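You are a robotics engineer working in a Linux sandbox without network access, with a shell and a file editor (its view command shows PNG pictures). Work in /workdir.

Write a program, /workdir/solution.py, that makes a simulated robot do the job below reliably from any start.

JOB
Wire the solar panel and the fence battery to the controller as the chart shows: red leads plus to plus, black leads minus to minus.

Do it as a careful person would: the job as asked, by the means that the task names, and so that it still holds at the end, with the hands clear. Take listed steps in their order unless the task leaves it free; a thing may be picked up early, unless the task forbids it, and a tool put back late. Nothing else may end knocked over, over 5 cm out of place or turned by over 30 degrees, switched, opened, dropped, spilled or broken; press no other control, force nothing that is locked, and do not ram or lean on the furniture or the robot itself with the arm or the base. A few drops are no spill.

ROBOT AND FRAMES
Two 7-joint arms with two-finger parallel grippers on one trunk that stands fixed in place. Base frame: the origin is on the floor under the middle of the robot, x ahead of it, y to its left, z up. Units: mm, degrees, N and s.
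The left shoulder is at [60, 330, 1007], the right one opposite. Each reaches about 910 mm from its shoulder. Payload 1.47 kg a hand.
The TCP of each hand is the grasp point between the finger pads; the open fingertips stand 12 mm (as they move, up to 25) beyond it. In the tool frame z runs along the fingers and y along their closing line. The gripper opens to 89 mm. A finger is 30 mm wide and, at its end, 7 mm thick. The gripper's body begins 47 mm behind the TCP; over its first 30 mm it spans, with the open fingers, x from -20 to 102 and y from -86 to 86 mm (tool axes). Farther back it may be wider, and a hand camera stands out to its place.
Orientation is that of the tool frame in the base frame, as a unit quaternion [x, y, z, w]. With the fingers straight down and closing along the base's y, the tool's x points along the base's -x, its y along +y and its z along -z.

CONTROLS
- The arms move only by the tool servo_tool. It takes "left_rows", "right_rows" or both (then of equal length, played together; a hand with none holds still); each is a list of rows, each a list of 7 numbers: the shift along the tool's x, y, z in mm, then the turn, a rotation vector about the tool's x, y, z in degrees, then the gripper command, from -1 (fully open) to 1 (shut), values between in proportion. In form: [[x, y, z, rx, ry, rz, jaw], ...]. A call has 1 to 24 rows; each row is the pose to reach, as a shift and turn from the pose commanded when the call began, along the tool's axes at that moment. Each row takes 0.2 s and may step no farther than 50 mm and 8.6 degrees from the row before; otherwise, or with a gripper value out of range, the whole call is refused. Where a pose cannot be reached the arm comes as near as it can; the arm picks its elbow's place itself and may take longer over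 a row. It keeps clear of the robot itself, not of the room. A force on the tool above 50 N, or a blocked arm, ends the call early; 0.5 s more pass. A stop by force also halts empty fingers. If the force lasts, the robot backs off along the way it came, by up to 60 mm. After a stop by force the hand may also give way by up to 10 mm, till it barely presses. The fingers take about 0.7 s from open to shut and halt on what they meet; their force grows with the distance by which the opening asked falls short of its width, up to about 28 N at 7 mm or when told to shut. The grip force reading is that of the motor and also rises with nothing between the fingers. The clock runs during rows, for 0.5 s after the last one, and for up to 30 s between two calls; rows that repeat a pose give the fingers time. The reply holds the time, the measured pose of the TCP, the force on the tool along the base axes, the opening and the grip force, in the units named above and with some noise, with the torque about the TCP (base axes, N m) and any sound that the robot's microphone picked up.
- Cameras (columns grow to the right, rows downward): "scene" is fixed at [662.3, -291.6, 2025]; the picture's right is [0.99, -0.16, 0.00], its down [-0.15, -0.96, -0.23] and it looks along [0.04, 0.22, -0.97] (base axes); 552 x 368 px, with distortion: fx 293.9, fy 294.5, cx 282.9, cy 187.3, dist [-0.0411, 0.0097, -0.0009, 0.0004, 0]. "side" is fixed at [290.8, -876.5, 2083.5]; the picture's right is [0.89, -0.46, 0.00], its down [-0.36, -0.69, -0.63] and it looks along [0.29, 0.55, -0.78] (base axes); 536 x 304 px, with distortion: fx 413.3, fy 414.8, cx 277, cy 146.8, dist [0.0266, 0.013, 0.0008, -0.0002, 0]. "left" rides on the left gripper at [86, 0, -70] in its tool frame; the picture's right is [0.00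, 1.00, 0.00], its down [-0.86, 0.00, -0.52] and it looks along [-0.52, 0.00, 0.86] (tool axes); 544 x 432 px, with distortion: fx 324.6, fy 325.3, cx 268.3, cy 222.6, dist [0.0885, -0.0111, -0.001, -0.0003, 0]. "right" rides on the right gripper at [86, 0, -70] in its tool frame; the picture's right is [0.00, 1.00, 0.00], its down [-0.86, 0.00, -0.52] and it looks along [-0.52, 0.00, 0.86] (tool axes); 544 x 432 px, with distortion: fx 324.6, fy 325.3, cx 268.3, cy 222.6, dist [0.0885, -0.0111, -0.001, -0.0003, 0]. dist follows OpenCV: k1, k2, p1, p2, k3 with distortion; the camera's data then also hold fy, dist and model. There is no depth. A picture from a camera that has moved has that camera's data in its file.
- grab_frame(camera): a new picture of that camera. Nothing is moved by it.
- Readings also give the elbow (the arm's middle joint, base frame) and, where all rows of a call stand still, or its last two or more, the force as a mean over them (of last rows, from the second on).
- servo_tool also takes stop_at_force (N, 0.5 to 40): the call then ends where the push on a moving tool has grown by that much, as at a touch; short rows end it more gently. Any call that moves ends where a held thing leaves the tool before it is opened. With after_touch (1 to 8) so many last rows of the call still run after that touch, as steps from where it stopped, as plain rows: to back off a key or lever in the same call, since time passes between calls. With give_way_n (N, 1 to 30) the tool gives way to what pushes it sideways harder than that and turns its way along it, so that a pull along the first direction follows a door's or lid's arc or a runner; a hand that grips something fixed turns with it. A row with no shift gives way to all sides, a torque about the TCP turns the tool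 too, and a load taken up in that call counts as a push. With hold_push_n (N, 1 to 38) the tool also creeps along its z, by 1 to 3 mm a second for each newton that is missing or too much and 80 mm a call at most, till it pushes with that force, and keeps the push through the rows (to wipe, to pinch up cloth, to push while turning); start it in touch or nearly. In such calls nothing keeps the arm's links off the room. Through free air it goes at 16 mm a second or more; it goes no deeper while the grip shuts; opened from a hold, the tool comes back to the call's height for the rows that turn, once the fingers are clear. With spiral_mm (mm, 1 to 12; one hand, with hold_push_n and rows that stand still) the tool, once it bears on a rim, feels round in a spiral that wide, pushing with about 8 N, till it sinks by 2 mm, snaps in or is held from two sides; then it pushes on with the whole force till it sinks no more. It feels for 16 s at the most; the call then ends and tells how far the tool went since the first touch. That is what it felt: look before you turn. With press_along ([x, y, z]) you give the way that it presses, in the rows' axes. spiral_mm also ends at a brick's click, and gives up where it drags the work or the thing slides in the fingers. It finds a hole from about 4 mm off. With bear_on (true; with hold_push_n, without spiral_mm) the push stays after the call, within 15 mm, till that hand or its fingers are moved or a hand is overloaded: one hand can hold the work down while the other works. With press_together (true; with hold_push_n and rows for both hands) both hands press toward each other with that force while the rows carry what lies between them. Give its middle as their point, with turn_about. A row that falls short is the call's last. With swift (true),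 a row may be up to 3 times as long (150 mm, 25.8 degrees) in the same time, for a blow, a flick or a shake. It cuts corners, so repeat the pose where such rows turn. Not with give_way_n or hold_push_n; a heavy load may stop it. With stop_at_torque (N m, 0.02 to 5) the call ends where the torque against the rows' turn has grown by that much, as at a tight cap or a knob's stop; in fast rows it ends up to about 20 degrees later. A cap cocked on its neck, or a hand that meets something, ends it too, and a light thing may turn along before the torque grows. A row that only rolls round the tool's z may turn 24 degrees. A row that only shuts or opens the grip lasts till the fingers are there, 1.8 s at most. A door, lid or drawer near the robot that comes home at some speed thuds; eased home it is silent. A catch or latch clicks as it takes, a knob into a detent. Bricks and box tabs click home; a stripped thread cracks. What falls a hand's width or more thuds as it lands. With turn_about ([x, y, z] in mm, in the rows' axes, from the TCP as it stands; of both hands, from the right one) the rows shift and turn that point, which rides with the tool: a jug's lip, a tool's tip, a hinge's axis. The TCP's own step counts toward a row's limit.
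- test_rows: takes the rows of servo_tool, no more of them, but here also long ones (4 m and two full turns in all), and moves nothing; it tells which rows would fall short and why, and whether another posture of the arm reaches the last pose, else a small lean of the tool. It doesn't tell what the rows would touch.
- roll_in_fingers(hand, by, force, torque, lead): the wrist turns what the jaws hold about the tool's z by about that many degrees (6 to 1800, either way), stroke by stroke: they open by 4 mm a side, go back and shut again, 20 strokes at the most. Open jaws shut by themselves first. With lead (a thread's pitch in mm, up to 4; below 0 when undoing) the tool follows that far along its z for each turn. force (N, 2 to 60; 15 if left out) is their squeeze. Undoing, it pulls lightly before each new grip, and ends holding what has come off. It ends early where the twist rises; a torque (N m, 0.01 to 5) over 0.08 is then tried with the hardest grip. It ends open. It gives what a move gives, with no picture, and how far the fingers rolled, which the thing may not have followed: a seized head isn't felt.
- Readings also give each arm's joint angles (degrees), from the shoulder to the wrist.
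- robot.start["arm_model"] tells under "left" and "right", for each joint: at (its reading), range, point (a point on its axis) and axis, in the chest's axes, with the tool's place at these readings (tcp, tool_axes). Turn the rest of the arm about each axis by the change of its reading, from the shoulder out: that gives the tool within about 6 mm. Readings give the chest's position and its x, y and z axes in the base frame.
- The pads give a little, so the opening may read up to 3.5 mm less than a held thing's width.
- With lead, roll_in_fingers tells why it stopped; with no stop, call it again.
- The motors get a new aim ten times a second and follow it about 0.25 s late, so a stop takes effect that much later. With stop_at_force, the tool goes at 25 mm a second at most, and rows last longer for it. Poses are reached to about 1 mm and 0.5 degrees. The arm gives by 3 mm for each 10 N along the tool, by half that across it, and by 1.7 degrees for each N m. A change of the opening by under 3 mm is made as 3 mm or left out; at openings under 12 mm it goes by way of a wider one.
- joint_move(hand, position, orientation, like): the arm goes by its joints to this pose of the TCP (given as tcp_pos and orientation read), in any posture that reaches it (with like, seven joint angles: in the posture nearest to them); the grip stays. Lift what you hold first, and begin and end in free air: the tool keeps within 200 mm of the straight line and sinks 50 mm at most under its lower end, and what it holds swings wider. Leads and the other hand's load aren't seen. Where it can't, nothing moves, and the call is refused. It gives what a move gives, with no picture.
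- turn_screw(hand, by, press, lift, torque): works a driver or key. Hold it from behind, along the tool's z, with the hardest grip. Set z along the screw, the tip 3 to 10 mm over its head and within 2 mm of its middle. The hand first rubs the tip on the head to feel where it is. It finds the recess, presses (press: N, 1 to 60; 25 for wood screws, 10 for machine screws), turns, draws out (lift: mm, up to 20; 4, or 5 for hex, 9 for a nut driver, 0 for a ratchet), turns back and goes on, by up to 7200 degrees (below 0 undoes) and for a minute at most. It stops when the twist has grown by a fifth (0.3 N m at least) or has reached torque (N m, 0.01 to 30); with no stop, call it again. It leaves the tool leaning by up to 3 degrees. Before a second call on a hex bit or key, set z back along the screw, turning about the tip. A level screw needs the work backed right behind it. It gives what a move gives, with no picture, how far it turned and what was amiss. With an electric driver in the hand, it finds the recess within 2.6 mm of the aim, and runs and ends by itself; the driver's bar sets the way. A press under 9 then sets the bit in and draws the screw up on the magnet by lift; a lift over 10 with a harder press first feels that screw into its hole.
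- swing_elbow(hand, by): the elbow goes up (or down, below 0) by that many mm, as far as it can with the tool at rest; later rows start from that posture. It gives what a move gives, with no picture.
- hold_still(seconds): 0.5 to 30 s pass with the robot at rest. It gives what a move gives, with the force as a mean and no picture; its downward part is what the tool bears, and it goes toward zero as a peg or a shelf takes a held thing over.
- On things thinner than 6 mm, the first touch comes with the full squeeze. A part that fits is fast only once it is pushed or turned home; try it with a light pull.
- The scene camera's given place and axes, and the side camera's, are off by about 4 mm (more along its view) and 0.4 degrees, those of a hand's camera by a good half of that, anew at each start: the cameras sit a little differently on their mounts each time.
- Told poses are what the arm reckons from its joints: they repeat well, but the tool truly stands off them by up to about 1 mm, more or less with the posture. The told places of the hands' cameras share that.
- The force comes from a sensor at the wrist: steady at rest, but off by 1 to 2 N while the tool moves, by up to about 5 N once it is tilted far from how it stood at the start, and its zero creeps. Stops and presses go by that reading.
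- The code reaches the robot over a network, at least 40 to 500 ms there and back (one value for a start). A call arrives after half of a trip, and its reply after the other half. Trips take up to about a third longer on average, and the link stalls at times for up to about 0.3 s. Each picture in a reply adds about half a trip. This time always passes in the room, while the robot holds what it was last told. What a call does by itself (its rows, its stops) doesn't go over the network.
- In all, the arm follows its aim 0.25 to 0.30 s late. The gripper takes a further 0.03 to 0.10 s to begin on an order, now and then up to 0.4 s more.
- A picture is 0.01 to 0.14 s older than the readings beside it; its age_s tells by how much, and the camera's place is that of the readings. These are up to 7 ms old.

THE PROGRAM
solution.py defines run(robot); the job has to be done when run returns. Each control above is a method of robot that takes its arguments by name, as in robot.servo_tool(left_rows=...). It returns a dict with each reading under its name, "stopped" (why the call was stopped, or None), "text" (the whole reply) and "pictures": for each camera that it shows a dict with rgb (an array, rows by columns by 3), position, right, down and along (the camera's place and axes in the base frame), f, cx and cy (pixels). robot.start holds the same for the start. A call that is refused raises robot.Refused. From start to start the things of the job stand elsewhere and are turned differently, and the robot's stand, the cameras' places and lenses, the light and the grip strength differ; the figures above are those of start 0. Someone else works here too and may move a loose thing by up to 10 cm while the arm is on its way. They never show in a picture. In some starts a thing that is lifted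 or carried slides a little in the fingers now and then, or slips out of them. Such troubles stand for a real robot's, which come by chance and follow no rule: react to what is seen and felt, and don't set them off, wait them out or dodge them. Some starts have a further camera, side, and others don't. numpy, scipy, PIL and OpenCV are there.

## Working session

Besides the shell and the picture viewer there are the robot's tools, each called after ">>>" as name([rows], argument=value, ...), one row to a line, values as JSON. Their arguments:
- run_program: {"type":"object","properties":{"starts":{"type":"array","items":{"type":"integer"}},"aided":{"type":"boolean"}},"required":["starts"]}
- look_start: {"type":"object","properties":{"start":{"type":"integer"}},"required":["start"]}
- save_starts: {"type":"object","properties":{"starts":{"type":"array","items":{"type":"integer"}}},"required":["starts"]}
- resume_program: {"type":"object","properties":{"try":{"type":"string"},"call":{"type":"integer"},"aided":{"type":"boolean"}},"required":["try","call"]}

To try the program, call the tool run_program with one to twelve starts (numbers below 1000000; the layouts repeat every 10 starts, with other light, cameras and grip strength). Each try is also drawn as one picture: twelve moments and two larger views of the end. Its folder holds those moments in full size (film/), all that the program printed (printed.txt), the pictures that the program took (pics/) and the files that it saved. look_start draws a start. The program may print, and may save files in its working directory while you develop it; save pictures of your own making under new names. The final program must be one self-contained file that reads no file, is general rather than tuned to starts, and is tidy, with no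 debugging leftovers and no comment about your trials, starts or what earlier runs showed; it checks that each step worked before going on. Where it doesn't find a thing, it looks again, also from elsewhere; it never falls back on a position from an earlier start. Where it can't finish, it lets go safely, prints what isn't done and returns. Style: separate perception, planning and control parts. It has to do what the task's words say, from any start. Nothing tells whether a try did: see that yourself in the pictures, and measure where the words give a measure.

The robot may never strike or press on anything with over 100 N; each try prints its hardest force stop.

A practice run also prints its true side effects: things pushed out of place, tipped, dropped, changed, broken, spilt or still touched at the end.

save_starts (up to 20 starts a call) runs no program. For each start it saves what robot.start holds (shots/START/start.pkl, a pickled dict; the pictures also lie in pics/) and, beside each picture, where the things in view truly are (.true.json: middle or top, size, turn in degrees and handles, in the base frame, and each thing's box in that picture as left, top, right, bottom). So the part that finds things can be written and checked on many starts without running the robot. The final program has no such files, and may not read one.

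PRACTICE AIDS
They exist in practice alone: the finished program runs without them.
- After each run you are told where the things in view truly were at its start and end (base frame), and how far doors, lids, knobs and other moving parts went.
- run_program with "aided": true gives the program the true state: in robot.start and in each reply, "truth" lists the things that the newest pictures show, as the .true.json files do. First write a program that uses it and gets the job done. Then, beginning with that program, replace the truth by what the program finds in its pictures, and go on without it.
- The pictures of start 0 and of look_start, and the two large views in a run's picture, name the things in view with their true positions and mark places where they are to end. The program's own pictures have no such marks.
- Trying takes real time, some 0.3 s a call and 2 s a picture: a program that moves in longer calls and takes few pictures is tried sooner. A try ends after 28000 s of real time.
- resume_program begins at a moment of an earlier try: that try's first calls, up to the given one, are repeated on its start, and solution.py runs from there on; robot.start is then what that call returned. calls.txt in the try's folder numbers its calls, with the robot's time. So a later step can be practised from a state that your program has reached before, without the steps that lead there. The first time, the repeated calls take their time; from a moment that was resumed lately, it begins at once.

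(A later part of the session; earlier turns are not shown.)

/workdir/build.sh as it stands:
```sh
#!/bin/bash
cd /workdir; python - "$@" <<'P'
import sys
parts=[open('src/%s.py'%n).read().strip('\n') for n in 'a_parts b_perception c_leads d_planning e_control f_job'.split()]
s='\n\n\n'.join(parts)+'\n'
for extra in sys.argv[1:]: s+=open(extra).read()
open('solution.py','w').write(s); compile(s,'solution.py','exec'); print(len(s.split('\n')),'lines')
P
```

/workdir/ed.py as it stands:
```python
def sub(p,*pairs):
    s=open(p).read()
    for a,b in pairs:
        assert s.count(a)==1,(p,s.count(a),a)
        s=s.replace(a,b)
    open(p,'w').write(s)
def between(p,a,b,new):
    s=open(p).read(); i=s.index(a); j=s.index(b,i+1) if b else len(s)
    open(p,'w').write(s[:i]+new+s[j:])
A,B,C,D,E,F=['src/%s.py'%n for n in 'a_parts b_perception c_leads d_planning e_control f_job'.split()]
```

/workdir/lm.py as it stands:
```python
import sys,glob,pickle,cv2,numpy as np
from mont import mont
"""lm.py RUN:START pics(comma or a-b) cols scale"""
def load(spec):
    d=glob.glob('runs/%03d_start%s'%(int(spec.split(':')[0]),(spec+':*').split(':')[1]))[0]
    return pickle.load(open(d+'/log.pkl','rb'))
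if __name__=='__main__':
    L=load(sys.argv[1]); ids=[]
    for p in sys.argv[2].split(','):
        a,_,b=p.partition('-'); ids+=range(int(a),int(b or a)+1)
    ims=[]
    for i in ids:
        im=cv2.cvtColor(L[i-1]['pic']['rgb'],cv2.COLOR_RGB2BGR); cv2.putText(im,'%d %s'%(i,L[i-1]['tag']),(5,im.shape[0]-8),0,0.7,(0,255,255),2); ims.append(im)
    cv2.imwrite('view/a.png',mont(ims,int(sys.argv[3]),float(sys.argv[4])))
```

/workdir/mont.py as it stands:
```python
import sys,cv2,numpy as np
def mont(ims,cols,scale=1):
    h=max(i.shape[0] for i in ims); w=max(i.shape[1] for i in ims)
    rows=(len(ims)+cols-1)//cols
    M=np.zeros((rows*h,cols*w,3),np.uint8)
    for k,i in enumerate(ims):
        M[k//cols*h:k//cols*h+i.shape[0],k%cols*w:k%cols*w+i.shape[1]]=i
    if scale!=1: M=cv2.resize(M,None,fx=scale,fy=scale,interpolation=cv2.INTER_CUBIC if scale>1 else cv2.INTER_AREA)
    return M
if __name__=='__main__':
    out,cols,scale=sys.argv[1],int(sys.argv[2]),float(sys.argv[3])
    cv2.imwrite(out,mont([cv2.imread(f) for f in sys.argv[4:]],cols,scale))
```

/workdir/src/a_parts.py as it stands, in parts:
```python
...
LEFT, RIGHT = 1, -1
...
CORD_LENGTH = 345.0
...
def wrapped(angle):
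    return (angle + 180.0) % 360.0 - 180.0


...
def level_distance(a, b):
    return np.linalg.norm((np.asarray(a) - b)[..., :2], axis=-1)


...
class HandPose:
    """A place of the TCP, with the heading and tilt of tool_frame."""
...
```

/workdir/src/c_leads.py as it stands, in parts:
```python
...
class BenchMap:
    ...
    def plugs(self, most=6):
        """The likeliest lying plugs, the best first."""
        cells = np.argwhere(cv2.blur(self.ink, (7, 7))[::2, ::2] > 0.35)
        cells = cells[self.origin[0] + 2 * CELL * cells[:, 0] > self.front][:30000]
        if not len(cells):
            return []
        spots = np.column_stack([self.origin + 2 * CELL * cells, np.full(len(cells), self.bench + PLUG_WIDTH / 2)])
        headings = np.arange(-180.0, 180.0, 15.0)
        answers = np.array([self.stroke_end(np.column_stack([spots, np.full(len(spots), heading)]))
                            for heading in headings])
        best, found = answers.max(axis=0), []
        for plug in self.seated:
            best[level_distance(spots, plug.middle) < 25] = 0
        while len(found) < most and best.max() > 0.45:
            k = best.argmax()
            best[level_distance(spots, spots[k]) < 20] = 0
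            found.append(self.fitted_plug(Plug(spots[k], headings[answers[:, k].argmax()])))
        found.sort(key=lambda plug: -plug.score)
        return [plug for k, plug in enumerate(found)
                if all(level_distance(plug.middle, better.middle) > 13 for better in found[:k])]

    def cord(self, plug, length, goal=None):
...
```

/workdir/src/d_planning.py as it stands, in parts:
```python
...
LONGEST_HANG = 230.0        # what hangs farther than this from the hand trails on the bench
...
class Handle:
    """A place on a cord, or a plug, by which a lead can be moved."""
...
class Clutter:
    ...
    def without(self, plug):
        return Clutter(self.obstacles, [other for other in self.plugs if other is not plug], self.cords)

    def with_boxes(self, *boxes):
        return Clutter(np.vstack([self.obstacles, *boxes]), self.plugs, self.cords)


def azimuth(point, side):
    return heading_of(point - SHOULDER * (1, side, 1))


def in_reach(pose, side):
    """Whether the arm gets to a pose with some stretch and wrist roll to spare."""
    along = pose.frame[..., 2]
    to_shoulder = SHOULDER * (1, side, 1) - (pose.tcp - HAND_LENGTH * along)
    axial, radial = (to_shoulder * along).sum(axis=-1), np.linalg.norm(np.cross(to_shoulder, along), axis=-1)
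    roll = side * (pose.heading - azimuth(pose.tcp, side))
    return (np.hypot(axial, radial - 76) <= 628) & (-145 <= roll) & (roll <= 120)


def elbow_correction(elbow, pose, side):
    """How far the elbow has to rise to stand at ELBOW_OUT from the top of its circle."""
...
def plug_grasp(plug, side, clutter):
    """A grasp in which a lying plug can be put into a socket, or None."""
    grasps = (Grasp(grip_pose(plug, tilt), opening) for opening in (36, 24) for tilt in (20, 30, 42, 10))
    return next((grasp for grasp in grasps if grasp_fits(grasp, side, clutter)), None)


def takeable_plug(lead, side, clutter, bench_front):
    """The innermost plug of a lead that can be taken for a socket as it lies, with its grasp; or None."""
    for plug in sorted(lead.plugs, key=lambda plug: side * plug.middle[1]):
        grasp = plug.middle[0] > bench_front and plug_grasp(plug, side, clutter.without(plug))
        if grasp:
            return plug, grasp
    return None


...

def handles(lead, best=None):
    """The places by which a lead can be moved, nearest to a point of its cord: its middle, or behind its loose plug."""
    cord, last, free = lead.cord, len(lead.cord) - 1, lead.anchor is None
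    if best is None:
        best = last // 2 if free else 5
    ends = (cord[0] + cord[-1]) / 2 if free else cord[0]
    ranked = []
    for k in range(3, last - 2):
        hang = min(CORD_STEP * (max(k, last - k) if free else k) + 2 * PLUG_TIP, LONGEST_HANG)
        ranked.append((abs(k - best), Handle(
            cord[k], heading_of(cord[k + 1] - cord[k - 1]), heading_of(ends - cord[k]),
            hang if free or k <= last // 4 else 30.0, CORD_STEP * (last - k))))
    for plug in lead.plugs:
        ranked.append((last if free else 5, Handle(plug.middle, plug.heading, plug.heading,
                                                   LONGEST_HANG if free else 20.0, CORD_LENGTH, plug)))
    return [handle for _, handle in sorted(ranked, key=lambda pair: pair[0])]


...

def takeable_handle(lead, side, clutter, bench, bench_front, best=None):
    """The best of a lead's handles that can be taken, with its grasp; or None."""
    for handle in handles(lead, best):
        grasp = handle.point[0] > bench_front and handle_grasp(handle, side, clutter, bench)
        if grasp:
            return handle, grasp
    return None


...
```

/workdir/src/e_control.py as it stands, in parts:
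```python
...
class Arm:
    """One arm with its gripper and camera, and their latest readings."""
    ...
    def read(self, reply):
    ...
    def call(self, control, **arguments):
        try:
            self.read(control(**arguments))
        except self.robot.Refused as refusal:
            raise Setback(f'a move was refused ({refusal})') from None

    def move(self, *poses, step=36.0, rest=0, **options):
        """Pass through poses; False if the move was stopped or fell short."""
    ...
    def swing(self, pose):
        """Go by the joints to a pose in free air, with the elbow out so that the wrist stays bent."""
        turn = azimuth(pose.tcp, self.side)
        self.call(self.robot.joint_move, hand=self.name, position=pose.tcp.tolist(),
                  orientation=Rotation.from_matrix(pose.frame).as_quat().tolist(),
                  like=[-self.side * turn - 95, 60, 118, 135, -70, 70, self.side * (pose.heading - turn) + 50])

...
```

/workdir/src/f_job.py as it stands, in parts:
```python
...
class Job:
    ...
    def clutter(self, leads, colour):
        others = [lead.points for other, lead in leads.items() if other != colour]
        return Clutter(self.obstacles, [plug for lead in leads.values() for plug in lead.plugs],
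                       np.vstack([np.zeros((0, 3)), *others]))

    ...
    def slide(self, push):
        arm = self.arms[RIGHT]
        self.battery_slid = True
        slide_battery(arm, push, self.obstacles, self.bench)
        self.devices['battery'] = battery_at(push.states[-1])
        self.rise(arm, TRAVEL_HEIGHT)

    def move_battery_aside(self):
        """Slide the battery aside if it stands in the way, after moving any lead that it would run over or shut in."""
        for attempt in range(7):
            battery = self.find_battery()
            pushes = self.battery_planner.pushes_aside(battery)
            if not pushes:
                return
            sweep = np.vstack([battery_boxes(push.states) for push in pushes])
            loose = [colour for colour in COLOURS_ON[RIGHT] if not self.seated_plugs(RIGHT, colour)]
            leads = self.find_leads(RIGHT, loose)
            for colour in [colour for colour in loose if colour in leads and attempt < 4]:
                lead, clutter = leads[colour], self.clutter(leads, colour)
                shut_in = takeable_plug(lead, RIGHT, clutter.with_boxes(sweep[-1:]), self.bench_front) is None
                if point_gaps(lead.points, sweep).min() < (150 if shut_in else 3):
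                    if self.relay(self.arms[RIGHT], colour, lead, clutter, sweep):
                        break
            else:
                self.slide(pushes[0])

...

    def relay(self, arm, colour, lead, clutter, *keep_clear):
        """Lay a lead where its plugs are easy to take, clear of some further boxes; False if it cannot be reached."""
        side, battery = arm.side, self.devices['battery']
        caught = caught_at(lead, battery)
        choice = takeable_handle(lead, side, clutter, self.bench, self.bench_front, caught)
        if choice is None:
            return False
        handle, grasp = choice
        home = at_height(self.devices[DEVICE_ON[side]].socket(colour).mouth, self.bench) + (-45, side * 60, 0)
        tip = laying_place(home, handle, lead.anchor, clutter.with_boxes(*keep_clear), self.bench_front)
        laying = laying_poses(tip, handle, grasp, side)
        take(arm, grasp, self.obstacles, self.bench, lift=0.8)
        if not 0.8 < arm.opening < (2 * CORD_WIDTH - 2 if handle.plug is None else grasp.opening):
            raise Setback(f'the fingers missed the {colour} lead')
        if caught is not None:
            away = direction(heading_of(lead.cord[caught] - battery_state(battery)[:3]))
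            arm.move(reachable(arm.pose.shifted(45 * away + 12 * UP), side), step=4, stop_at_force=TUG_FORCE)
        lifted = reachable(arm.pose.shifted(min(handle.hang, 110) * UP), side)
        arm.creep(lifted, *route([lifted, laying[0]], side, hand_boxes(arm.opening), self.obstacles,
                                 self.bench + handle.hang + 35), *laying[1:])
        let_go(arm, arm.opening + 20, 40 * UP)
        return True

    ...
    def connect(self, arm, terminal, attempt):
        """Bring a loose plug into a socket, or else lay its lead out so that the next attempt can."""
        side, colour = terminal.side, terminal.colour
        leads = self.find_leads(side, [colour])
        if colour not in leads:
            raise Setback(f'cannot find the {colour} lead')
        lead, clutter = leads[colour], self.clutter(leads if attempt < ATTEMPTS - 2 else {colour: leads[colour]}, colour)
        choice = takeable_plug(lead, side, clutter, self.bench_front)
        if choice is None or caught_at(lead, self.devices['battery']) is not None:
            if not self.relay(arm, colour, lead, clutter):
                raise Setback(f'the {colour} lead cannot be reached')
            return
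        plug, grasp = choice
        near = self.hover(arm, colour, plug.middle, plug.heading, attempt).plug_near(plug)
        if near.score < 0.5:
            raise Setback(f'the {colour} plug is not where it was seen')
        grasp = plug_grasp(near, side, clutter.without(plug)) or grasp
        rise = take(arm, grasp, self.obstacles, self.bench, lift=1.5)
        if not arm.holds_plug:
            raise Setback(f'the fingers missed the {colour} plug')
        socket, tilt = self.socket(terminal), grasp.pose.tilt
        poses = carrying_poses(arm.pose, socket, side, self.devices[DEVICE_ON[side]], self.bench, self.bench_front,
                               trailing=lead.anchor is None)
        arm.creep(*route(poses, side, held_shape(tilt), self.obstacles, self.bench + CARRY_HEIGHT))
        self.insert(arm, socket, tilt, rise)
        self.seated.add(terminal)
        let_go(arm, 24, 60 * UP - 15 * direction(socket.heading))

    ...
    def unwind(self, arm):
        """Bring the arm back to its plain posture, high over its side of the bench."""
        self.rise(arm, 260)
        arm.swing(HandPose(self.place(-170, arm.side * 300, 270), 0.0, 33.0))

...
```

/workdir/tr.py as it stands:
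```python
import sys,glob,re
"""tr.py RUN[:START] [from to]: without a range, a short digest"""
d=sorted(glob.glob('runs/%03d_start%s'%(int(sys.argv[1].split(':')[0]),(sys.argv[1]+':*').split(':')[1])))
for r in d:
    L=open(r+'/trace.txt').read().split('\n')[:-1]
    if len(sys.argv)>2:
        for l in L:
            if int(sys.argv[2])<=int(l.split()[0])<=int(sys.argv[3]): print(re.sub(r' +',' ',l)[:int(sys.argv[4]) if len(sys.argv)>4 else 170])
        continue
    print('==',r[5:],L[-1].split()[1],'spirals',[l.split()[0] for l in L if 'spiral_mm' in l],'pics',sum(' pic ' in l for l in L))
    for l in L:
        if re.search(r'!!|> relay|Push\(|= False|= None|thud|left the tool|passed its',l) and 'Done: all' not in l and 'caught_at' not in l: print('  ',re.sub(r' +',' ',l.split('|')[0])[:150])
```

```bash
cd /workdir; python tr.py 27:5 160 250 210 | grep -v " \. "; python tr.py 27:0 140 156 210 | grep -v " \. "
```

```text
 163 380s holds_against_pull = True 
 164 382s plug_in = True 
 170 394s elbow by -105 left -7 q [ -54 59 106 132 -101 91 105] [ 548.4 -160.2 967.6]
 172 397s elbow by -31 left -0 q [ -9 64 85 104 -109 119 127] [567.3 -60.4 927.1]
 173 397s pic 23 find_battery H([567. -60. 927.] -44 58) q [ -9 64 85 104 -109 119 127]
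 173 397s tracked_battery = battery([ 651.4 -143.8 778.2] -42.9) | r[842, 485, 747]/27 r[867, 437, 747]/27 b[689, 451, 747]/-14 b[675, 399, 747]/-14 r[654, -117, 778]/-97~91 r[685, 10, 778]/0 b[623, -149, 778]/
 173 397s pushes_aside = [] 
 173 397s > connect the controller's battery minus socket 1
 175 402s elbow by 27 left 5 q [ -45 61 104 126 -102 96 106] [ 556.1 -128.2 971.1]
 177 405s elbow by 61 left 8 q [-72 62 116 130 -83 75 68] [ 543. -198.9 1014.6]
 178 405s pic 24 find_leads H([ 543. -199. 1015.] 0 33) q [-72 62 116 130 -83 75 68]
 180 409s elbow by 59 left 6 q [-98 61 115 133 -76 62 47] [ 553.8 -347.9 1014.5]
 181 409s pic 25 find_leads H([ 554. -348. 1014.] 0 33) q [-98 61 115 133 -76 62 47]
 181 409s find_leads = {red:L( s1.41), black:L(P([ 630.9 -145. 747.2] -44 s0.89) s1.26)} | r[842, 485, 747]/27 r[867, 437, 747]/27 b[689, 451, 747]/-14 b[675, 399, 747]/-14 r[654, -117, 778]/-97~91 r[685, 10, 7
 181 409s > relay black L(P([ 630.9 -145. 747.2] -44 s0.89) s1.26)
 181 409s caught_at = None 
 181 409s laying_place = [ 621.1 -370.3 740.2] 
 181 409s > laying_poses [ 621.1 -370.3 740.2] Handle([ 584. -101. 742.] hang 91 cord) G(H([579. -94. 768.] 130 5) 26) -1
 181 409s > take G(H([579. -94. 768.] 130 5) 26) 740.2
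 183 414s elbow by 42 left 5 q [-88 59 106 127 -61 57 11] [ 560. -284.5 983.4]
 186 419s elbow by 27 left 7 q [-51 59 90 104 -51 74 -47] [ 572. -157.7 921. ]
 191 432s take = -0.6 
 192 435s !! Setback at the controller's battery minus socket: the hand met something
 192 435s > recover
 195 441s > check_sockets -1
 199 448s elbow by -77 left 0 q [-39 59 80 114 -95 43 53] [604.7 -17.4 896.4]
 201 452s elbow by -37 left -3 q [ -24 61 81 112 -115 72 98] [613. 11.3 896.6]
 202 452s pic 26 check_sockets H([613. 11. 897.] 1 48) q [ -24 61 81 112 -115 72 98]
 202 452s plug_is_seated = True 
 205 457s elbow by -30 left -5 q [ -21 62 85 111 -102 107 127] [570.9 -99. 896.3]
 206 457s pic 27 check_sockets H([571. -99. 896.] -43 48) q [ -21 62 85 111 -102 107 127]
 206 457s plug_is_seated = True 
 206 457s plug_is_seated = True 
 210 466s elbow by -105 left -4 q [ -54 60 106 132 -101 91 104] [ 548. -161.3 967.9]
 212 469s elbow by -33 left -1 q [ -10 64 85 106 -109 119 128] [565.8 -64.2 926.3]
 213 469s pic 28 find_battery H([566. -64. 926.] -43 58) q [ -10 64 85 106 -109 119 128]
 213 469s tracked_battery = battery([ 651.5 -143.8 778.2] -43.2) | r[842, 485, 747]/27 r[867, 437, 747]/27 b[689, 451, 747]/-14 b[675, 399, 747]/-14 r[654, -116, 778]/-92~91 r[685, 10, 778]/0 b[623, -149, 777]/
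 213 469s pushes_aside = [] 
 213 469s > connect the controller's battery minus socket 2
 215 472s elbow by 30 left 3 q [ -46 60 104 127 -102 95 105] [ 554.7 -131.4 971.5]
 217 476s elbow by 59 left 8 q [-72 62 115 130 -83 75 69] [ 543.5 -197.5 1013.9]
 218 476s pic 29 find_leads H([ 544. -198. 1014.] -0 33) q [-72 62 115 130 -83 75 69]
 220 480s elbow by 57 left 6 q [-98 61 115 133 -76 63 47] [ 553.9 -347.9 1014.3]
 221 480s pic 30 find_leads H([ 554. -348. 1014.] 0 33) q [-98 61 115 133 -76 63 47]
 221 480s find_leads = {red:L( s1.40), black:L(P([ 531.9 -235.4 747.2] -75 s0.76) s1.29)} | r[842, 485, 747]/27 r[867, 437, 747]/27 b[689, 451, 747]/-14 b[675, 399, 747]/-14 r[654, -116, 778]/-92~91 r[685, 10, 
 221 480s > relay black L(P([ 531.9 -235.4 747.2] -75 s0.76) s1.29)
 221 480s caught_at = None 
 221 480s laying_place = [ 561.1 -130.2 740.2] 
 221 480s > laying_poses [ 561.1 -130.2 740.2] Handle([540. -54. 742.] hang 30 cord) G(H([541. -55. 770.] -25 20) 26) -1
 221 480s > take G(H([541. -55. 770.] -25 20) 26) 740.2
 223 486s elbow by -60 left 0 q [-66 59 106 128 -83 77 81] [ 547.6 -202. 953. ]
 228 500s take = -0.4 
 235 519s elbow by -103 left -7 q [ -54 59 106 132 -101 91 105] [ 549. -161.9 968.1]
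 237 522s elbow by -33 left -0 q [ -10 64 85 106 -109 119 128] [565.6 -63.7 926.5]
 238 522s pic 31 find_battery H([566. -64. 926.] -43 58) q [ -10 64 85 106 -109 119 128]
 238 522s tracked_battery = battery([ 651.2 -144.1 778.2] -43.1) | r[842, 485, 747]/27 r[867, 437, 747]/27 b[689, 451, 747]/-14 b[675, 399, 747]/-14 r[654, -117, 778]/-88~91 r[685, 10, 778]/0 b[623, -149, 778]/
 238 522s pushes_aside = [] 
 238 522s > connect the controller's battery minus socket 3
 240 525s elbow by 30 left 3 q [ -46 60 104 127 -102 95 106] [ 554.3 -130.7 970.7]
 242 529s elbow by 58 left 7 q [-72 62 115 130 -83 75 68] [ 543.3 -196.4 1014.6]
 243 529s pic 32 find_leads H([ 543. -196. 1015.] 0 33) q [-72 62 115 130 -83 75 68]
 245 534s elbow by 58 left 5 q [-98 61 115 133 -76 62 47] [ 553.9 -348.8 1013.4]
 246 534s pic 33 find_leads H([ 554. -349. 1013.] -0 33) q [-98 61 115 133 -76 62 47]
 246 534s find_leads = {red:L( s1.45), black:L(P([ 650.9 -300.2 747.2] -52 s0.81) s1.46)} | r[842, 485, 747]/27 r[867, 437, 747]/27 b[689, 451, 747]/-14 b[675, 399, 747]/-14 r[654, -117, 778]/-88~91 r[685, 10, 
 246 534s > relay black L(P([ 650.9 -300.2 747.2] -52 s0.81) s1.46)
 246 534s caught_at = None 
 246 534s laying_place = [ 620.9 -370.5 740.2] 
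 246 534s > laying_poses [ 620.9 -370.5 740.2] Handle([ 601. -249. 742.] hang 99 cord) G(H([ 588. -248. 770.] -6 48) 26) -1
 246 534s > take G(H([ 588. -248. 770.] -6 48) 26) 740.2
 248 538s elbow by -30 left -1 q [ -75 61 92 139 -121 59 91] [ 588.3 -247. 890.7]
 140 284s holds_against_pull = True 
 141 286s plug_in = True 
 147 296s elbow by 69 left 12 q [ -97 63 92 147 -132 24 69] [ 537.2 -258.7 928.5]
 148 296s pic 21 find_battery H([ 537. -259. 928.] 22 58) q [ -97 63 92 147 -132 24 69]
 148 296s tracked_battery = battery([ 647.1 -215.1 780.2] 22.2) | r[646, 479, 747]/17 r[662, 427, 747]/17 b[670, 377, 747]/27 b[695, 329, 747]/27 r[627, -199, 778]/-154 r[687, 10, 778]/1~91 b[641, -360, 747]/-7
 148 296s pushes_aside = [] 
 148 296s > connect the controller's battery minus socket 1
 150 299s elbow by -68 left -6 q [-75 58 115 130 -80 71 67] [ 543.6 -202.8 1016.4]
 151 299s pic 22 find_leads H([ 544. -203. 1016.] 0 33) q [-75 58 115 130 -80 71 67]
 153 303s elbow by 47 left 7 q [-99 62 115 133 -76 63 46] [ 552.6 -353.2 1016.6]
 154 303s pic 23 find_leads H([ 553. -353. 1017.] 0 33) q [-99 62 115 133 -76 63 46]
 154 303s find_leads = {red:L( s1.92), black:L(P([ 640.5 -357.3 749.2] -80 s0.84) s1.46)} | r[646, 479, 747]/17 r[662, 427, 747]/17 b[670, 377, 747]/27 b[695, 329, 747]/27 r[627, -199, 778]/-154 r[687, 10, 778]
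 154 303s > relay black L(P([ 640.5 -357.3 749.2] -80 s0.84) s1.46)
 154 303s caught_at = None 
 154 303s laying_place = [ 625.6 -340.9 742.2] 
 154 303s > laying_poses [ 625.6 -340.9 742.2] Handle([ 617. -299. 744.] hang 91 cord) G(H([ 605. -295. 772.] -21 48) 26) -1
 154 303s > take G(H([ 605. -295. 772.] -21 48) 26) 742.1
 156 307s elbow by -51 left -7 q [ -72 59 91 136 -118 69 100] [ 605.5 -296.3 891.6]
```

```bash
cd /workdir; python lm.py 27:5 24,25,30,33 2 1; cp view/a.png view/b.png; python lm.py 27:2 16,17,19,21 2 1; grep "pic 2[45] \|find_leads =" runs/027_start5/trace.txt | sed -n '5,9p' | cut -c1-420
```

```text
 178   405s    pic 24 find_leads H([ 543. -199. 1015.] 0 33) q [-72  62 116 130 -83  75  68]
 181   409s    pic 25 find_leads H([ 554. -348. 1014.] 0 33) q [-98  61 115 133 -76  62  47]
 181   409s    find_leads = {red:L( s1.41), black:L(P([ 630.9 -145.   747.2] -44 s0.89) s1.26)} | r[842, 485, 747]/27 r[867, 437, 747]/27 b[689, 451, 747]/-14 b[675, 399, 747]/-14 r[654, -117, 778]/-97~91 r[685, 10, 778]/0 b[623, -149, 778]/-44 b[529, -236, 747]/-66 BAT[683, -174, 793]/-43
 221   480s    find_leads = {red:L( s1.40), black:L(P([ 531.9 -235.4  747.2] -75 s0.76) s1.29)} | r[842, 485, 747]/27 r[867, 437, 747]/27 b[689, 451, 747]/-14 b[675, 399, 747]/-14 r[654, -116, 778]/-92~91 r[685, 10, 778]/0 b[623, -149, 777]/-43~92 b[529, -235, 747]/-74 BAT[683, -174, 793]/-43
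 246   534s    find_leads = {red:L( s1.45), black:L(P([ 650.9 -300.2  747.2] -52 s0.81) s1.46)} | r[842, 485, 747]/27 r[867, 437, 747]/27 b[689, 451, 747]/-14 b[675, 399, 747]/-14 r[654, -117, 778]/-88~91 r[685, 10, 778]/0 b[623, -149, 778]/-44 b[648, -301, 747]/-51 BAT[683, -174, 793]/-43
```

View /workdir/view/b.png

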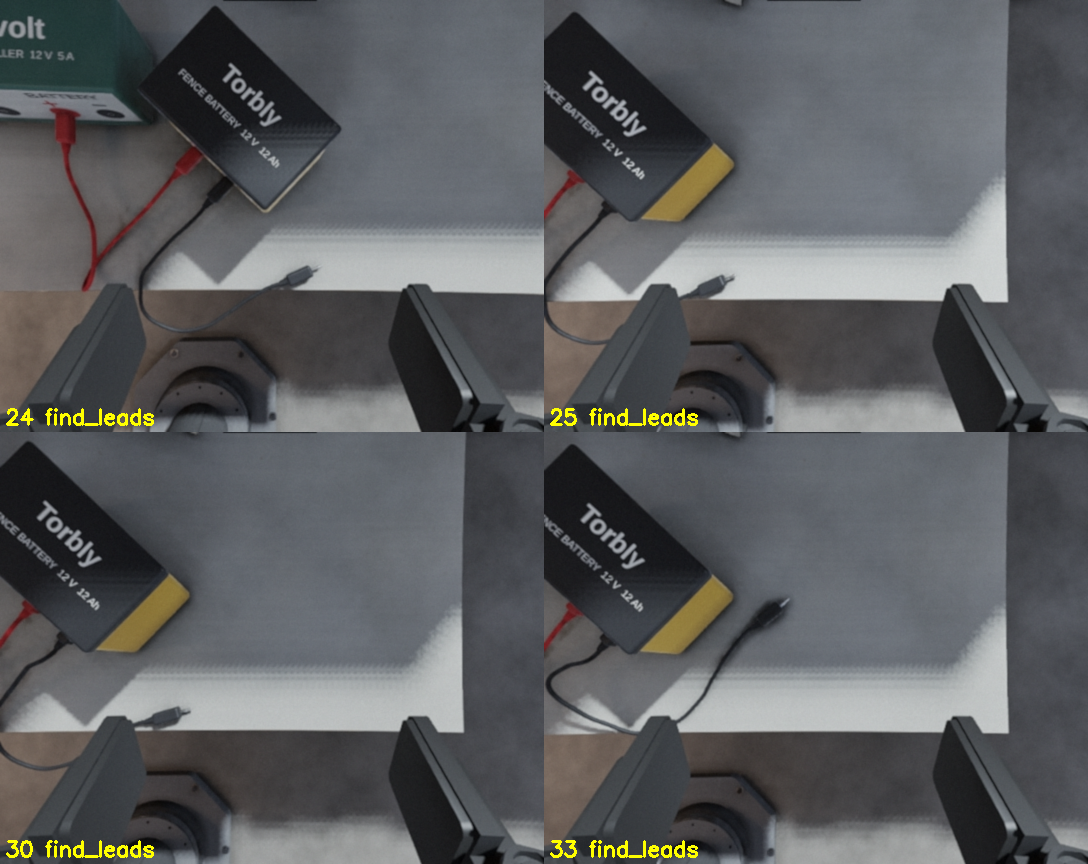

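View /workdir/view/a.png

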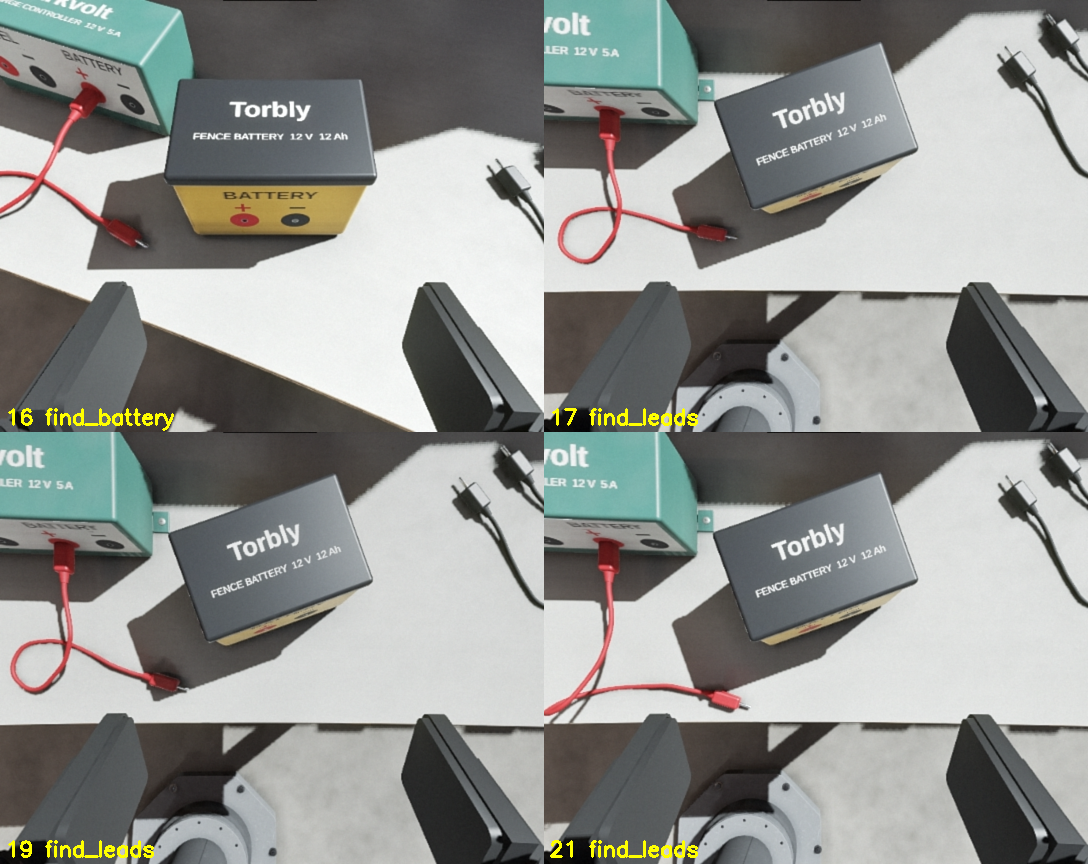

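```bash
cd /workdir; cat x3.py | head -30; cat > x4.py <<'P'
def run(robot):
    for side,spots in ((RIGHT,((576,-85),(600,-350),(700,-420),(600,20))),(LEFT,((600,200),(600,420)))):
        arm=Arm(robot,side)
        for x,y in spots:
            arm.swing(HandPose(np.array([530.,side*300,1010.]),0.,33.))
            for sg in (1,-1):
              arm.swing(HandPose(np.array([530.,side*300,1010.]),0.,33.))
              for roll in ((100,120,135,150,165,180) if sg>0 else (-100,-130,-150,-170,-190,-210)):
                p=np.array([x,y,900.]); h=azimuth(p,side)+side*roll
                start=HandPose(arm.pose.tcp,arm.pose.heading,arm.pose.tilt)
                arm.pose.heading=h-wrapped(h-arm.pose.heading)
                ok=arm.move(HandPose(p,h,20.))
                r=arm.reply
                c=elbow_correction(arm.elbow,arm.pose,side)
                print(side,(x,y),'roll',roll,'h %.0f'%h,ok,np.round(arm.pose.tcp),'%.0f'%arm.pose.heading,np.round(r[arm.name+'_joint angles']).astype(int),'corr %.0f'%c,(r['stopped'] or '')[:50])
                if not ok: break
                if abs(c)>25 and abs(roll)==100: arm.call(robot.swing_elbow,hand=arm.name,by=c)
        arm.swing(HandPose(np.array([450.0, arm.side * 450.0, 1050.0]), arm.side * 10.0, 20.0))
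P
./build.sh x4.py
```

```text
def run(robot):
    arm=Arm(robot,RIGHT); arm.asked_opening=0
    C=Device('controller',np.array([700,38,780.5]),-0.8);P=Device('panel',np.array([700,243,780.5]),0); Bt=Device('battery',np.array([646.3,-211.6,780.5]),22)
    obs=np.vstack([C.boxes,P.boxes,Bt.boxes])
    L=Arm(robot,LEFT); 
    pose=camera_pose((640,330,1010),-75,88); 
    L.move(pose)
    ps=route(tow_poses(arm.pose,C.socket('red',RIGHT),RIGHT,Bt,742.5,535),RIGHT,held_shape(20),obs,817.5)
    ims=[]
    for p in waypoints([arm.pose,*ps],85,90):
        arm.creep(p)
        r=robot.grab_frame(camera='left'); ims.append(r['pictures']['left']['rgb'])
        print(p.tcp.round(),[(t['name'],t['centre'],t.get('tilt')) for t in r['truth'] if 'red' in t['name'] and t['centre'][1]<100])
    from PIL import Image
    ims+=[ims[0]*0]*(-len(ims)%4)
    Image.fromarray(np.vstack([np.hstack(ims[k:k+4]) for k in range(0,len(ims),4)])).save('tow.png')
1670 lines
```

>>> resume_program(try="runs/027_start2", call=12, aided=true)

```text
start 2: the program ran to its end; ended at 209 s after 104 calls; force stops 0; side effects: none; picture: runs/028_start2/film.png
truly, at the start (base frame, mm): red lead middle [598.0, 600.0, 743.0]; red plug middle [708.0, 582.0, 747.0], turned -113.0 degrees; red plug middle [687.0, 532.0, 747.0], turned -113.0 degrees; black lead middle [576.0, 284.0, 743.0]; black plug middle [648.0, 369.0, 747.0], turned -54.0 degrees; black plug middle [679.0, 325.0, 747.0], turned -54.0 degrees; red lead middle [788.0, -142.0, 743.0]; red plug middle [890.0, -188.0, 747.0], turned -128.0 degrees; red plug middle [855.0, -229.0, 747.0], turned -128.0 degrees; black lead middle [694.0, -511.0, 743.0]; black plug middle [764.0, -425.0, 747.0], turned -53.0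 degrees; black plug middle [797.0, -468.0, 747.0], turned -53.0 degrees; fence battery middle [624.0, -88.0, 793.0], turned -70.0 degrees
truly, at the end (base frame, mm): red lead middle [598.0, 600.0, 743.0]; red plug middle [708.0, 582.0, 747.0], turned -113.0 degrees; red plug middle [687.0, 532.0, 747.0], turned -113.0 degrees; black lead middle [576.0, 284.0, 743.0]; black plug middle [648.0, 369.0, 747.0], turned -54.0 degrees; black plug middle [679.0, 325.0, 747.0], turned -54.0 degrees; red lead middle [788.0, -142.0, 743.0]; red plug middle [890.0, -188.0, 747.0], turned -128.0 degrees; red plug middle [855.0, -229.0, 747.0], turned -128.0 degrees; black lead middle [694.0, -511.0, 743.0]; black plug middle [764.0, -425.0, 747.0], turned -53.0 degrees; black plug middle [797.0, -468.0, 747.0], turned -53.0 degrees
 [597.  19. 900.] 172 [  18   73   64   22  -45  110 -131] corr -5 
-1 (600, 20) roll -210 h 243 True [597.  19. 900.] 173 [  18   73   63   22  -44  110 -132] corr -6 
1 (600, 200) roll 100 h 86 True [600. 200. 900.] 87 [-27  43  65  93 -55  85 136] corr -61 
1 (600, 200) roll 120 h 106 True [600. 200. 900.] 107 [-28  61  81  83 -67 104 158] corr -4 
1 (600, 200) roll 135 h 121 True [600. 200. 901.] 121 [-26  62  80  78 -64 107 170] corr -4 
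1 (600, 200) roll 150 h 136 True [599. 200. 900.] 136 [-18  50  58  75 -43  97 175] corr -45 
1 (600, 200) roll 165 h 151 True [600. 200. 900.] 152 [  0  39  22  74 -16  90 176] corr -77 
1 (600, 200) roll 180 h 166 True [601. 200. 900.] 166 [ 23  39 -14  73   7  90 175] corr -78 
1 (600, 200) roll -100 h -114 True [601. 200. 900.] -113 [-50  79  97  93 -60  89 -68] corr 77 
1 (600, 200) roll -130 h -144 True [600. 201. 900.] -144 [ -40   64   81   82  -43   90 -106] corr 6 
1 (600, 200) roll -150 h -164 True [600. 200. 900.] -163 [ -33   64   79   74  -46   99 -124] corr 4 
1 (600, 200) roll -170 h -184 True [600. 199. 900.] 176 [ -28   65   80   70  -51  105 -142] corr 5 
1 (600, 200) roll -190 h -204 True [600. 200. 900.] 156 [ -24   64   79   70  -56  108 -160] corr -0 
1 (600, 200) roll -210 h -224 True [600. 200. 900.] 137 [ -25   69   87   73  -67  113 -176] corr 20 
1 (600, 420) roll 100 h 109 True [601. 420. 900.] 109 [-52  43  68  95 -56  86 137] corr -60 
1 (600, 420) roll 120 h 129 True [599. 420. 900.] 130 [-53  61  83  86 -68 105 159] corr -0 
1 (600, 420) roll 135 h 144 True [601. 419. 901.] 145 [-50  62  82  80 -64 107 171] corr 0 
1 (600, 420) roll 150 h 159 True [600. 421. 900.] 160 [-42  48  57  78 -42  96 175] corr -51 
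1 (600, 420) roll 165 h 174 True [600. 419. 900.] 174 [-24  37  24  77 -17  89 175] corr -81 
1 (600, 420) roll 180 h 189 True [600. 420. 901.] -171 [  0  36 -14  76   7  89 175] corr -82 
1 (600, 420) roll -100 h -91 True [600. 420. 899.] -91 [-74  81  99  95 -61  90 -67] corr 87 
1 (600, 420) roll -130 h -121 True [600. 420. 900.] -121 [ -65   64   83   84  -44   91 -104] corr 11 
1 (600, 420) roll -150 h -141 True [600. 421. 900.] -140 [ -58   66   83   77  -48  100 -122] corr 13 
1 (600, 420) roll -170 h -161 True [600. 419. 900.] -161 [ -53   66   82   74  -52  105 -140] corr 8 
1 (600, 420) roll -190 h -181 True [600. 420. 900.] 179 [ -50   66   82   72  -58  110 -159] corr 9 
1 (600, 420) roll -210 h -201 True [600. 420. 900.] 159 [ -49   65   82   76  -62  110 -176] corr 5
```

```bash
cd /workdir; grep "^-1" runs/028_start2/printed.txt | grep -v "roll -1[03]0\|roll 100"
```

```text
-1 (576, -85) roll 120 h -95 True [576. -85. 900.] -95 [-12  62  80  78 -69 105 156] corr -3 
-1 (576, -85) roll 135 h -110 True [576. -85. 900.] -110 [-10  62  77  72 -64 107 168] corr -6 
-1 (576, -85) roll 150 h -125 True [576. -87. 900.] -125 [ -5  55  61  68 -48 101 175] corr -33 
-1 (576, -85) roll 165 h -140 True [576. -84. 900.] -139 [ 13  43  23  67 -18  93 175] corr -67 
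-1 (576, -85) roll 180 h -155 True [576. -84. 900.] -155 [ 34  43 -14  66   8  93 175] corr -69 
-1 (576, -85) roll -150 h 175 True [576. -86. 900.] 175 [ -17   65   78   68  -46  101 -126] corr 4 
-1 (576, -85) roll -170 h 195 True [576. -85. 901.] -164 [ -11   65   76   63  -50  106 -145] corr -1 
-1 (576, -85) roll -190 h 215 True [576. -85. 900.] -145 [  -8   64   75   63  -55  109 -163] corr -4 
-1 (576, -85) roll -210 h 235 True [575. -85. 899.] -125 [  -8   83  106   66  -88  127 -175] corr 62 
-1 (600, -350) roll 120 h -122 True [ 599. -350.  900.] -122 [-47  60  83  88 -67 104 160] corr -3 
-1 (600, -350) roll 135 h -137 True [ 600. -351.  900.] -137 [-44  61  81  82 -63 106 171] corr -4 
-1 (600, -350) roll 150 h -152 True [ 601. -349.  900.] -152 [-36  46  57  80 -40  95 175] corr -56 
-1 (600, -350) roll 165 h -167 True [ 600. -351.  900.] -167 [-17  35  23  80 -16  87 175] corr -85 
-1 (600, -350) roll 180 h -182 True [ 600. -350.  900.] 178 [  8  35 -15  78   7  88 175] corr -85 
-1 (600, -350) roll -150 h 148 True [ 600. -350.  900.] 148 [ -53   65   83   80  -48   99 -121] corr 12 
-1 (600, -350) roll -170 h 168 True [ 599. -351.  899.] 168 [ -47   65   82   75  -51  105 -140] corr 7 
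-1 (600, -350) roll -190 h 188 True [ 600. -349.  900.] -172 [ -44   65   83   75  -57  109 -158] corr 8 
-1 (600, -350) roll -210 h 208 True [ 600. -350.  900.] -152 [ -44   64   83   79  -62  109 -175] corr 6 
-1 (700, -420) roll 120 h -128 True [ 700. -420.  900.] -128 [-24  69  72  44 -74 109 142] corr -5 
-1 (700, -420) roll 135 h -143 True [ 699. -420.  900.] -143 [ -2  68  -2  21 -11 106 138] corr -5 
-1 (700, -420) roll 150 h -158 True [ 698. -420.  900.] -143 [ -2  68  -2  21 -11 106 138] corr -5 
-1 (700, -420) roll 165 h -173 True [ 698. -420.  899.] -143 [ -2  68  -2  20 -11 106 138] corr -4 
-1 (700, -420) roll 180 h -188 True [ 697. -419.  900.] -144 [ -2  70  -3  18 -10 107 139] corr 0 
-1 (700, -420) roll -150 h 142 True [ 699. -420.  900.] 126 [ -23   73   64   22  -44  109 -126] corr -5 
-1 (700, -420) roll -170 h 162 True [ 696. -418.  898.] 129 [ -22   73   62   21  -43  109 -129] corr -5 
-1 (700, -420) roll -190 h 182 True [ 693. -417.  898.] 132 [ -22   73   62   22  -43  110 -132] corr -6 
-1 (700, -420) roll -210 h 202 True [ 690. -416.  898.] 135 [ -23   72   61   24  -43  110 -134] corr -6 
-1 (600, 20) roll 120 h -87 True [600.  20. 900.] -87 [ 16  68  68  44 -71 108 142] corr -8 
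-1 (600, 20) roll 135 h -102 True [600.  20. 900.] -102 [ 30  73  64  19 -71 114 146] corr -4 
-1 (600, 20) roll 150 h -117 True [599.  20. 900.] -102 [ 30  73  63  18 -71 114 146] corr -4 
-1 (600, 20) roll 165 h -132 True [598.  18. 900.] -105 [ 28  72  62  21 -68 114 150] corr -7 
-1 (600, 20) roll 180 h -147 True [597.  17. 899.] -106 [ 27  72  63  23 -68 114 152] corr -8 
-1 (600, 20) roll -150 h 183 True [598.  19. 900.] 169 [  19   74   64   20  -45  110 -129] corr -5 
-1 (600, 20) roll -170 h 203 True [598.  19. 900.] 171 [  18   73   64   21  -45  110 -130] corr -5 
-1 (600, 20) roll -190 h 223 True [597.  19. 900.] 172 [  18   73   64   22  -45  110 -131] corr -5 
-1 (600, 20) roll -210 h 243 True [597.  19. 900.] 173 [  18   73   63   22  -44  110 -132] corr -6 
```

```bash
cd /workdir; cat > /tmp/e1.py <<'P'
exec(open('ed.py').read())
sub(D,("& (-145 <= roll) & (roll <= 120)","& (np.abs(roll) <= 160) & (np.abs(pose.heading) <= 172)"),
("def takeable_plug(lead, side, clutter, bench_front):","def takeable_plug(lead, side, clutter):"),
("grasp = plug.middle[0] > bench_front and plug_grasp(plug, side, clutter.without(plug))\n        if grasp:","grasp = plug_grasp(plug, side, clutter.without(plug))\n        if grasp is not None:"),
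("def handles(lead, best=None):\n    \"\"\"The places by which a lead can be moved, nearest to a point of its cord: its middle, or behind its loose plug.\"\"\"",
 "def handles(lead, best, plug_first):\n    \"\"\"The places by which a lead can be moved, nearest to a point of its cord: its middle, or behind its loose plug.\"\"\""),
("ranked.append((last if free else 5, Handle(plug.middle, plug.heading, plug.heading,\n                                                   LONGEST_HANG if free else 20.0, CORD_LENGTH, plug)))",
 "ranked.append((-1 if plug_first else last if free else 5, Handle(\n            plug.middle, plug.heading, plug.heading, LONGEST_HANG if free else 20.0, CORD_LENGTH, plug)))"),
('''def takeable_handle(lead, side, clutter, bench, bench_front, best=None):
    """The best of a lead's handles that can be taken, with its grasp; or None."""
    for handle in handles(lead, best):
        grasp = handle.point[0] > bench_front and handle_grasp''','''def takeable_handle(choices, side, clutter, bench, bench_front):
    """The first of some handles that can be taken, with its grasp; or None."""
    for handle in choices:
        grasp = (handle.plug or handle.point[0] > bench_front) and handle_grasp'''))
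sub(C,("""        return [plug for k, plug in enumerate(found)
                if all(level_distance(plug.middle, better.middle) > 13 for better in found[:k])]""",
"""        return [plug for k, plug in enumerate(found)
                if all(level_distance(plug.middle, better.middle) > 13 for better in found[:k])
                and all(level_distance(plug.middle, seated.middle) > 22 for seated in self.seated)]"""))
sub(F,("clutter.with_boxes(sweep[-1:]), self.bench_front) is None","clutter.with_boxes(sweep[-1:])) is None"),
("takeable_plug(lead, side, clutter, self.bench_front)","takeable_plug(lead, side, clutter)"),
("takeable_handle(lead, side, clutter, self.bench, self.bench_front, caught)","takeable_handle(handles(lead, caught, plug_first), side, clutter, self.bench, self.bench_front)"),
("def relay(self, arm, colour, lead, clutter, *keep_clear):","def relay(self, arm, colour, lead, clutter, *keep_clear, plug_first=False):"),
("if not self.relay(arm, colour, lead, clutter):","if not self.relay(arm, colour, lead, clutter, plug_first=attempt % 3 == 2):"),
("""        self.battery_slid = True
""","""        self.battery_slid = True
        self.unwind(arm)
"""))
P
python /tmp/e1.py && ./build.sh dev.py
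```

```text
1727 lines
```

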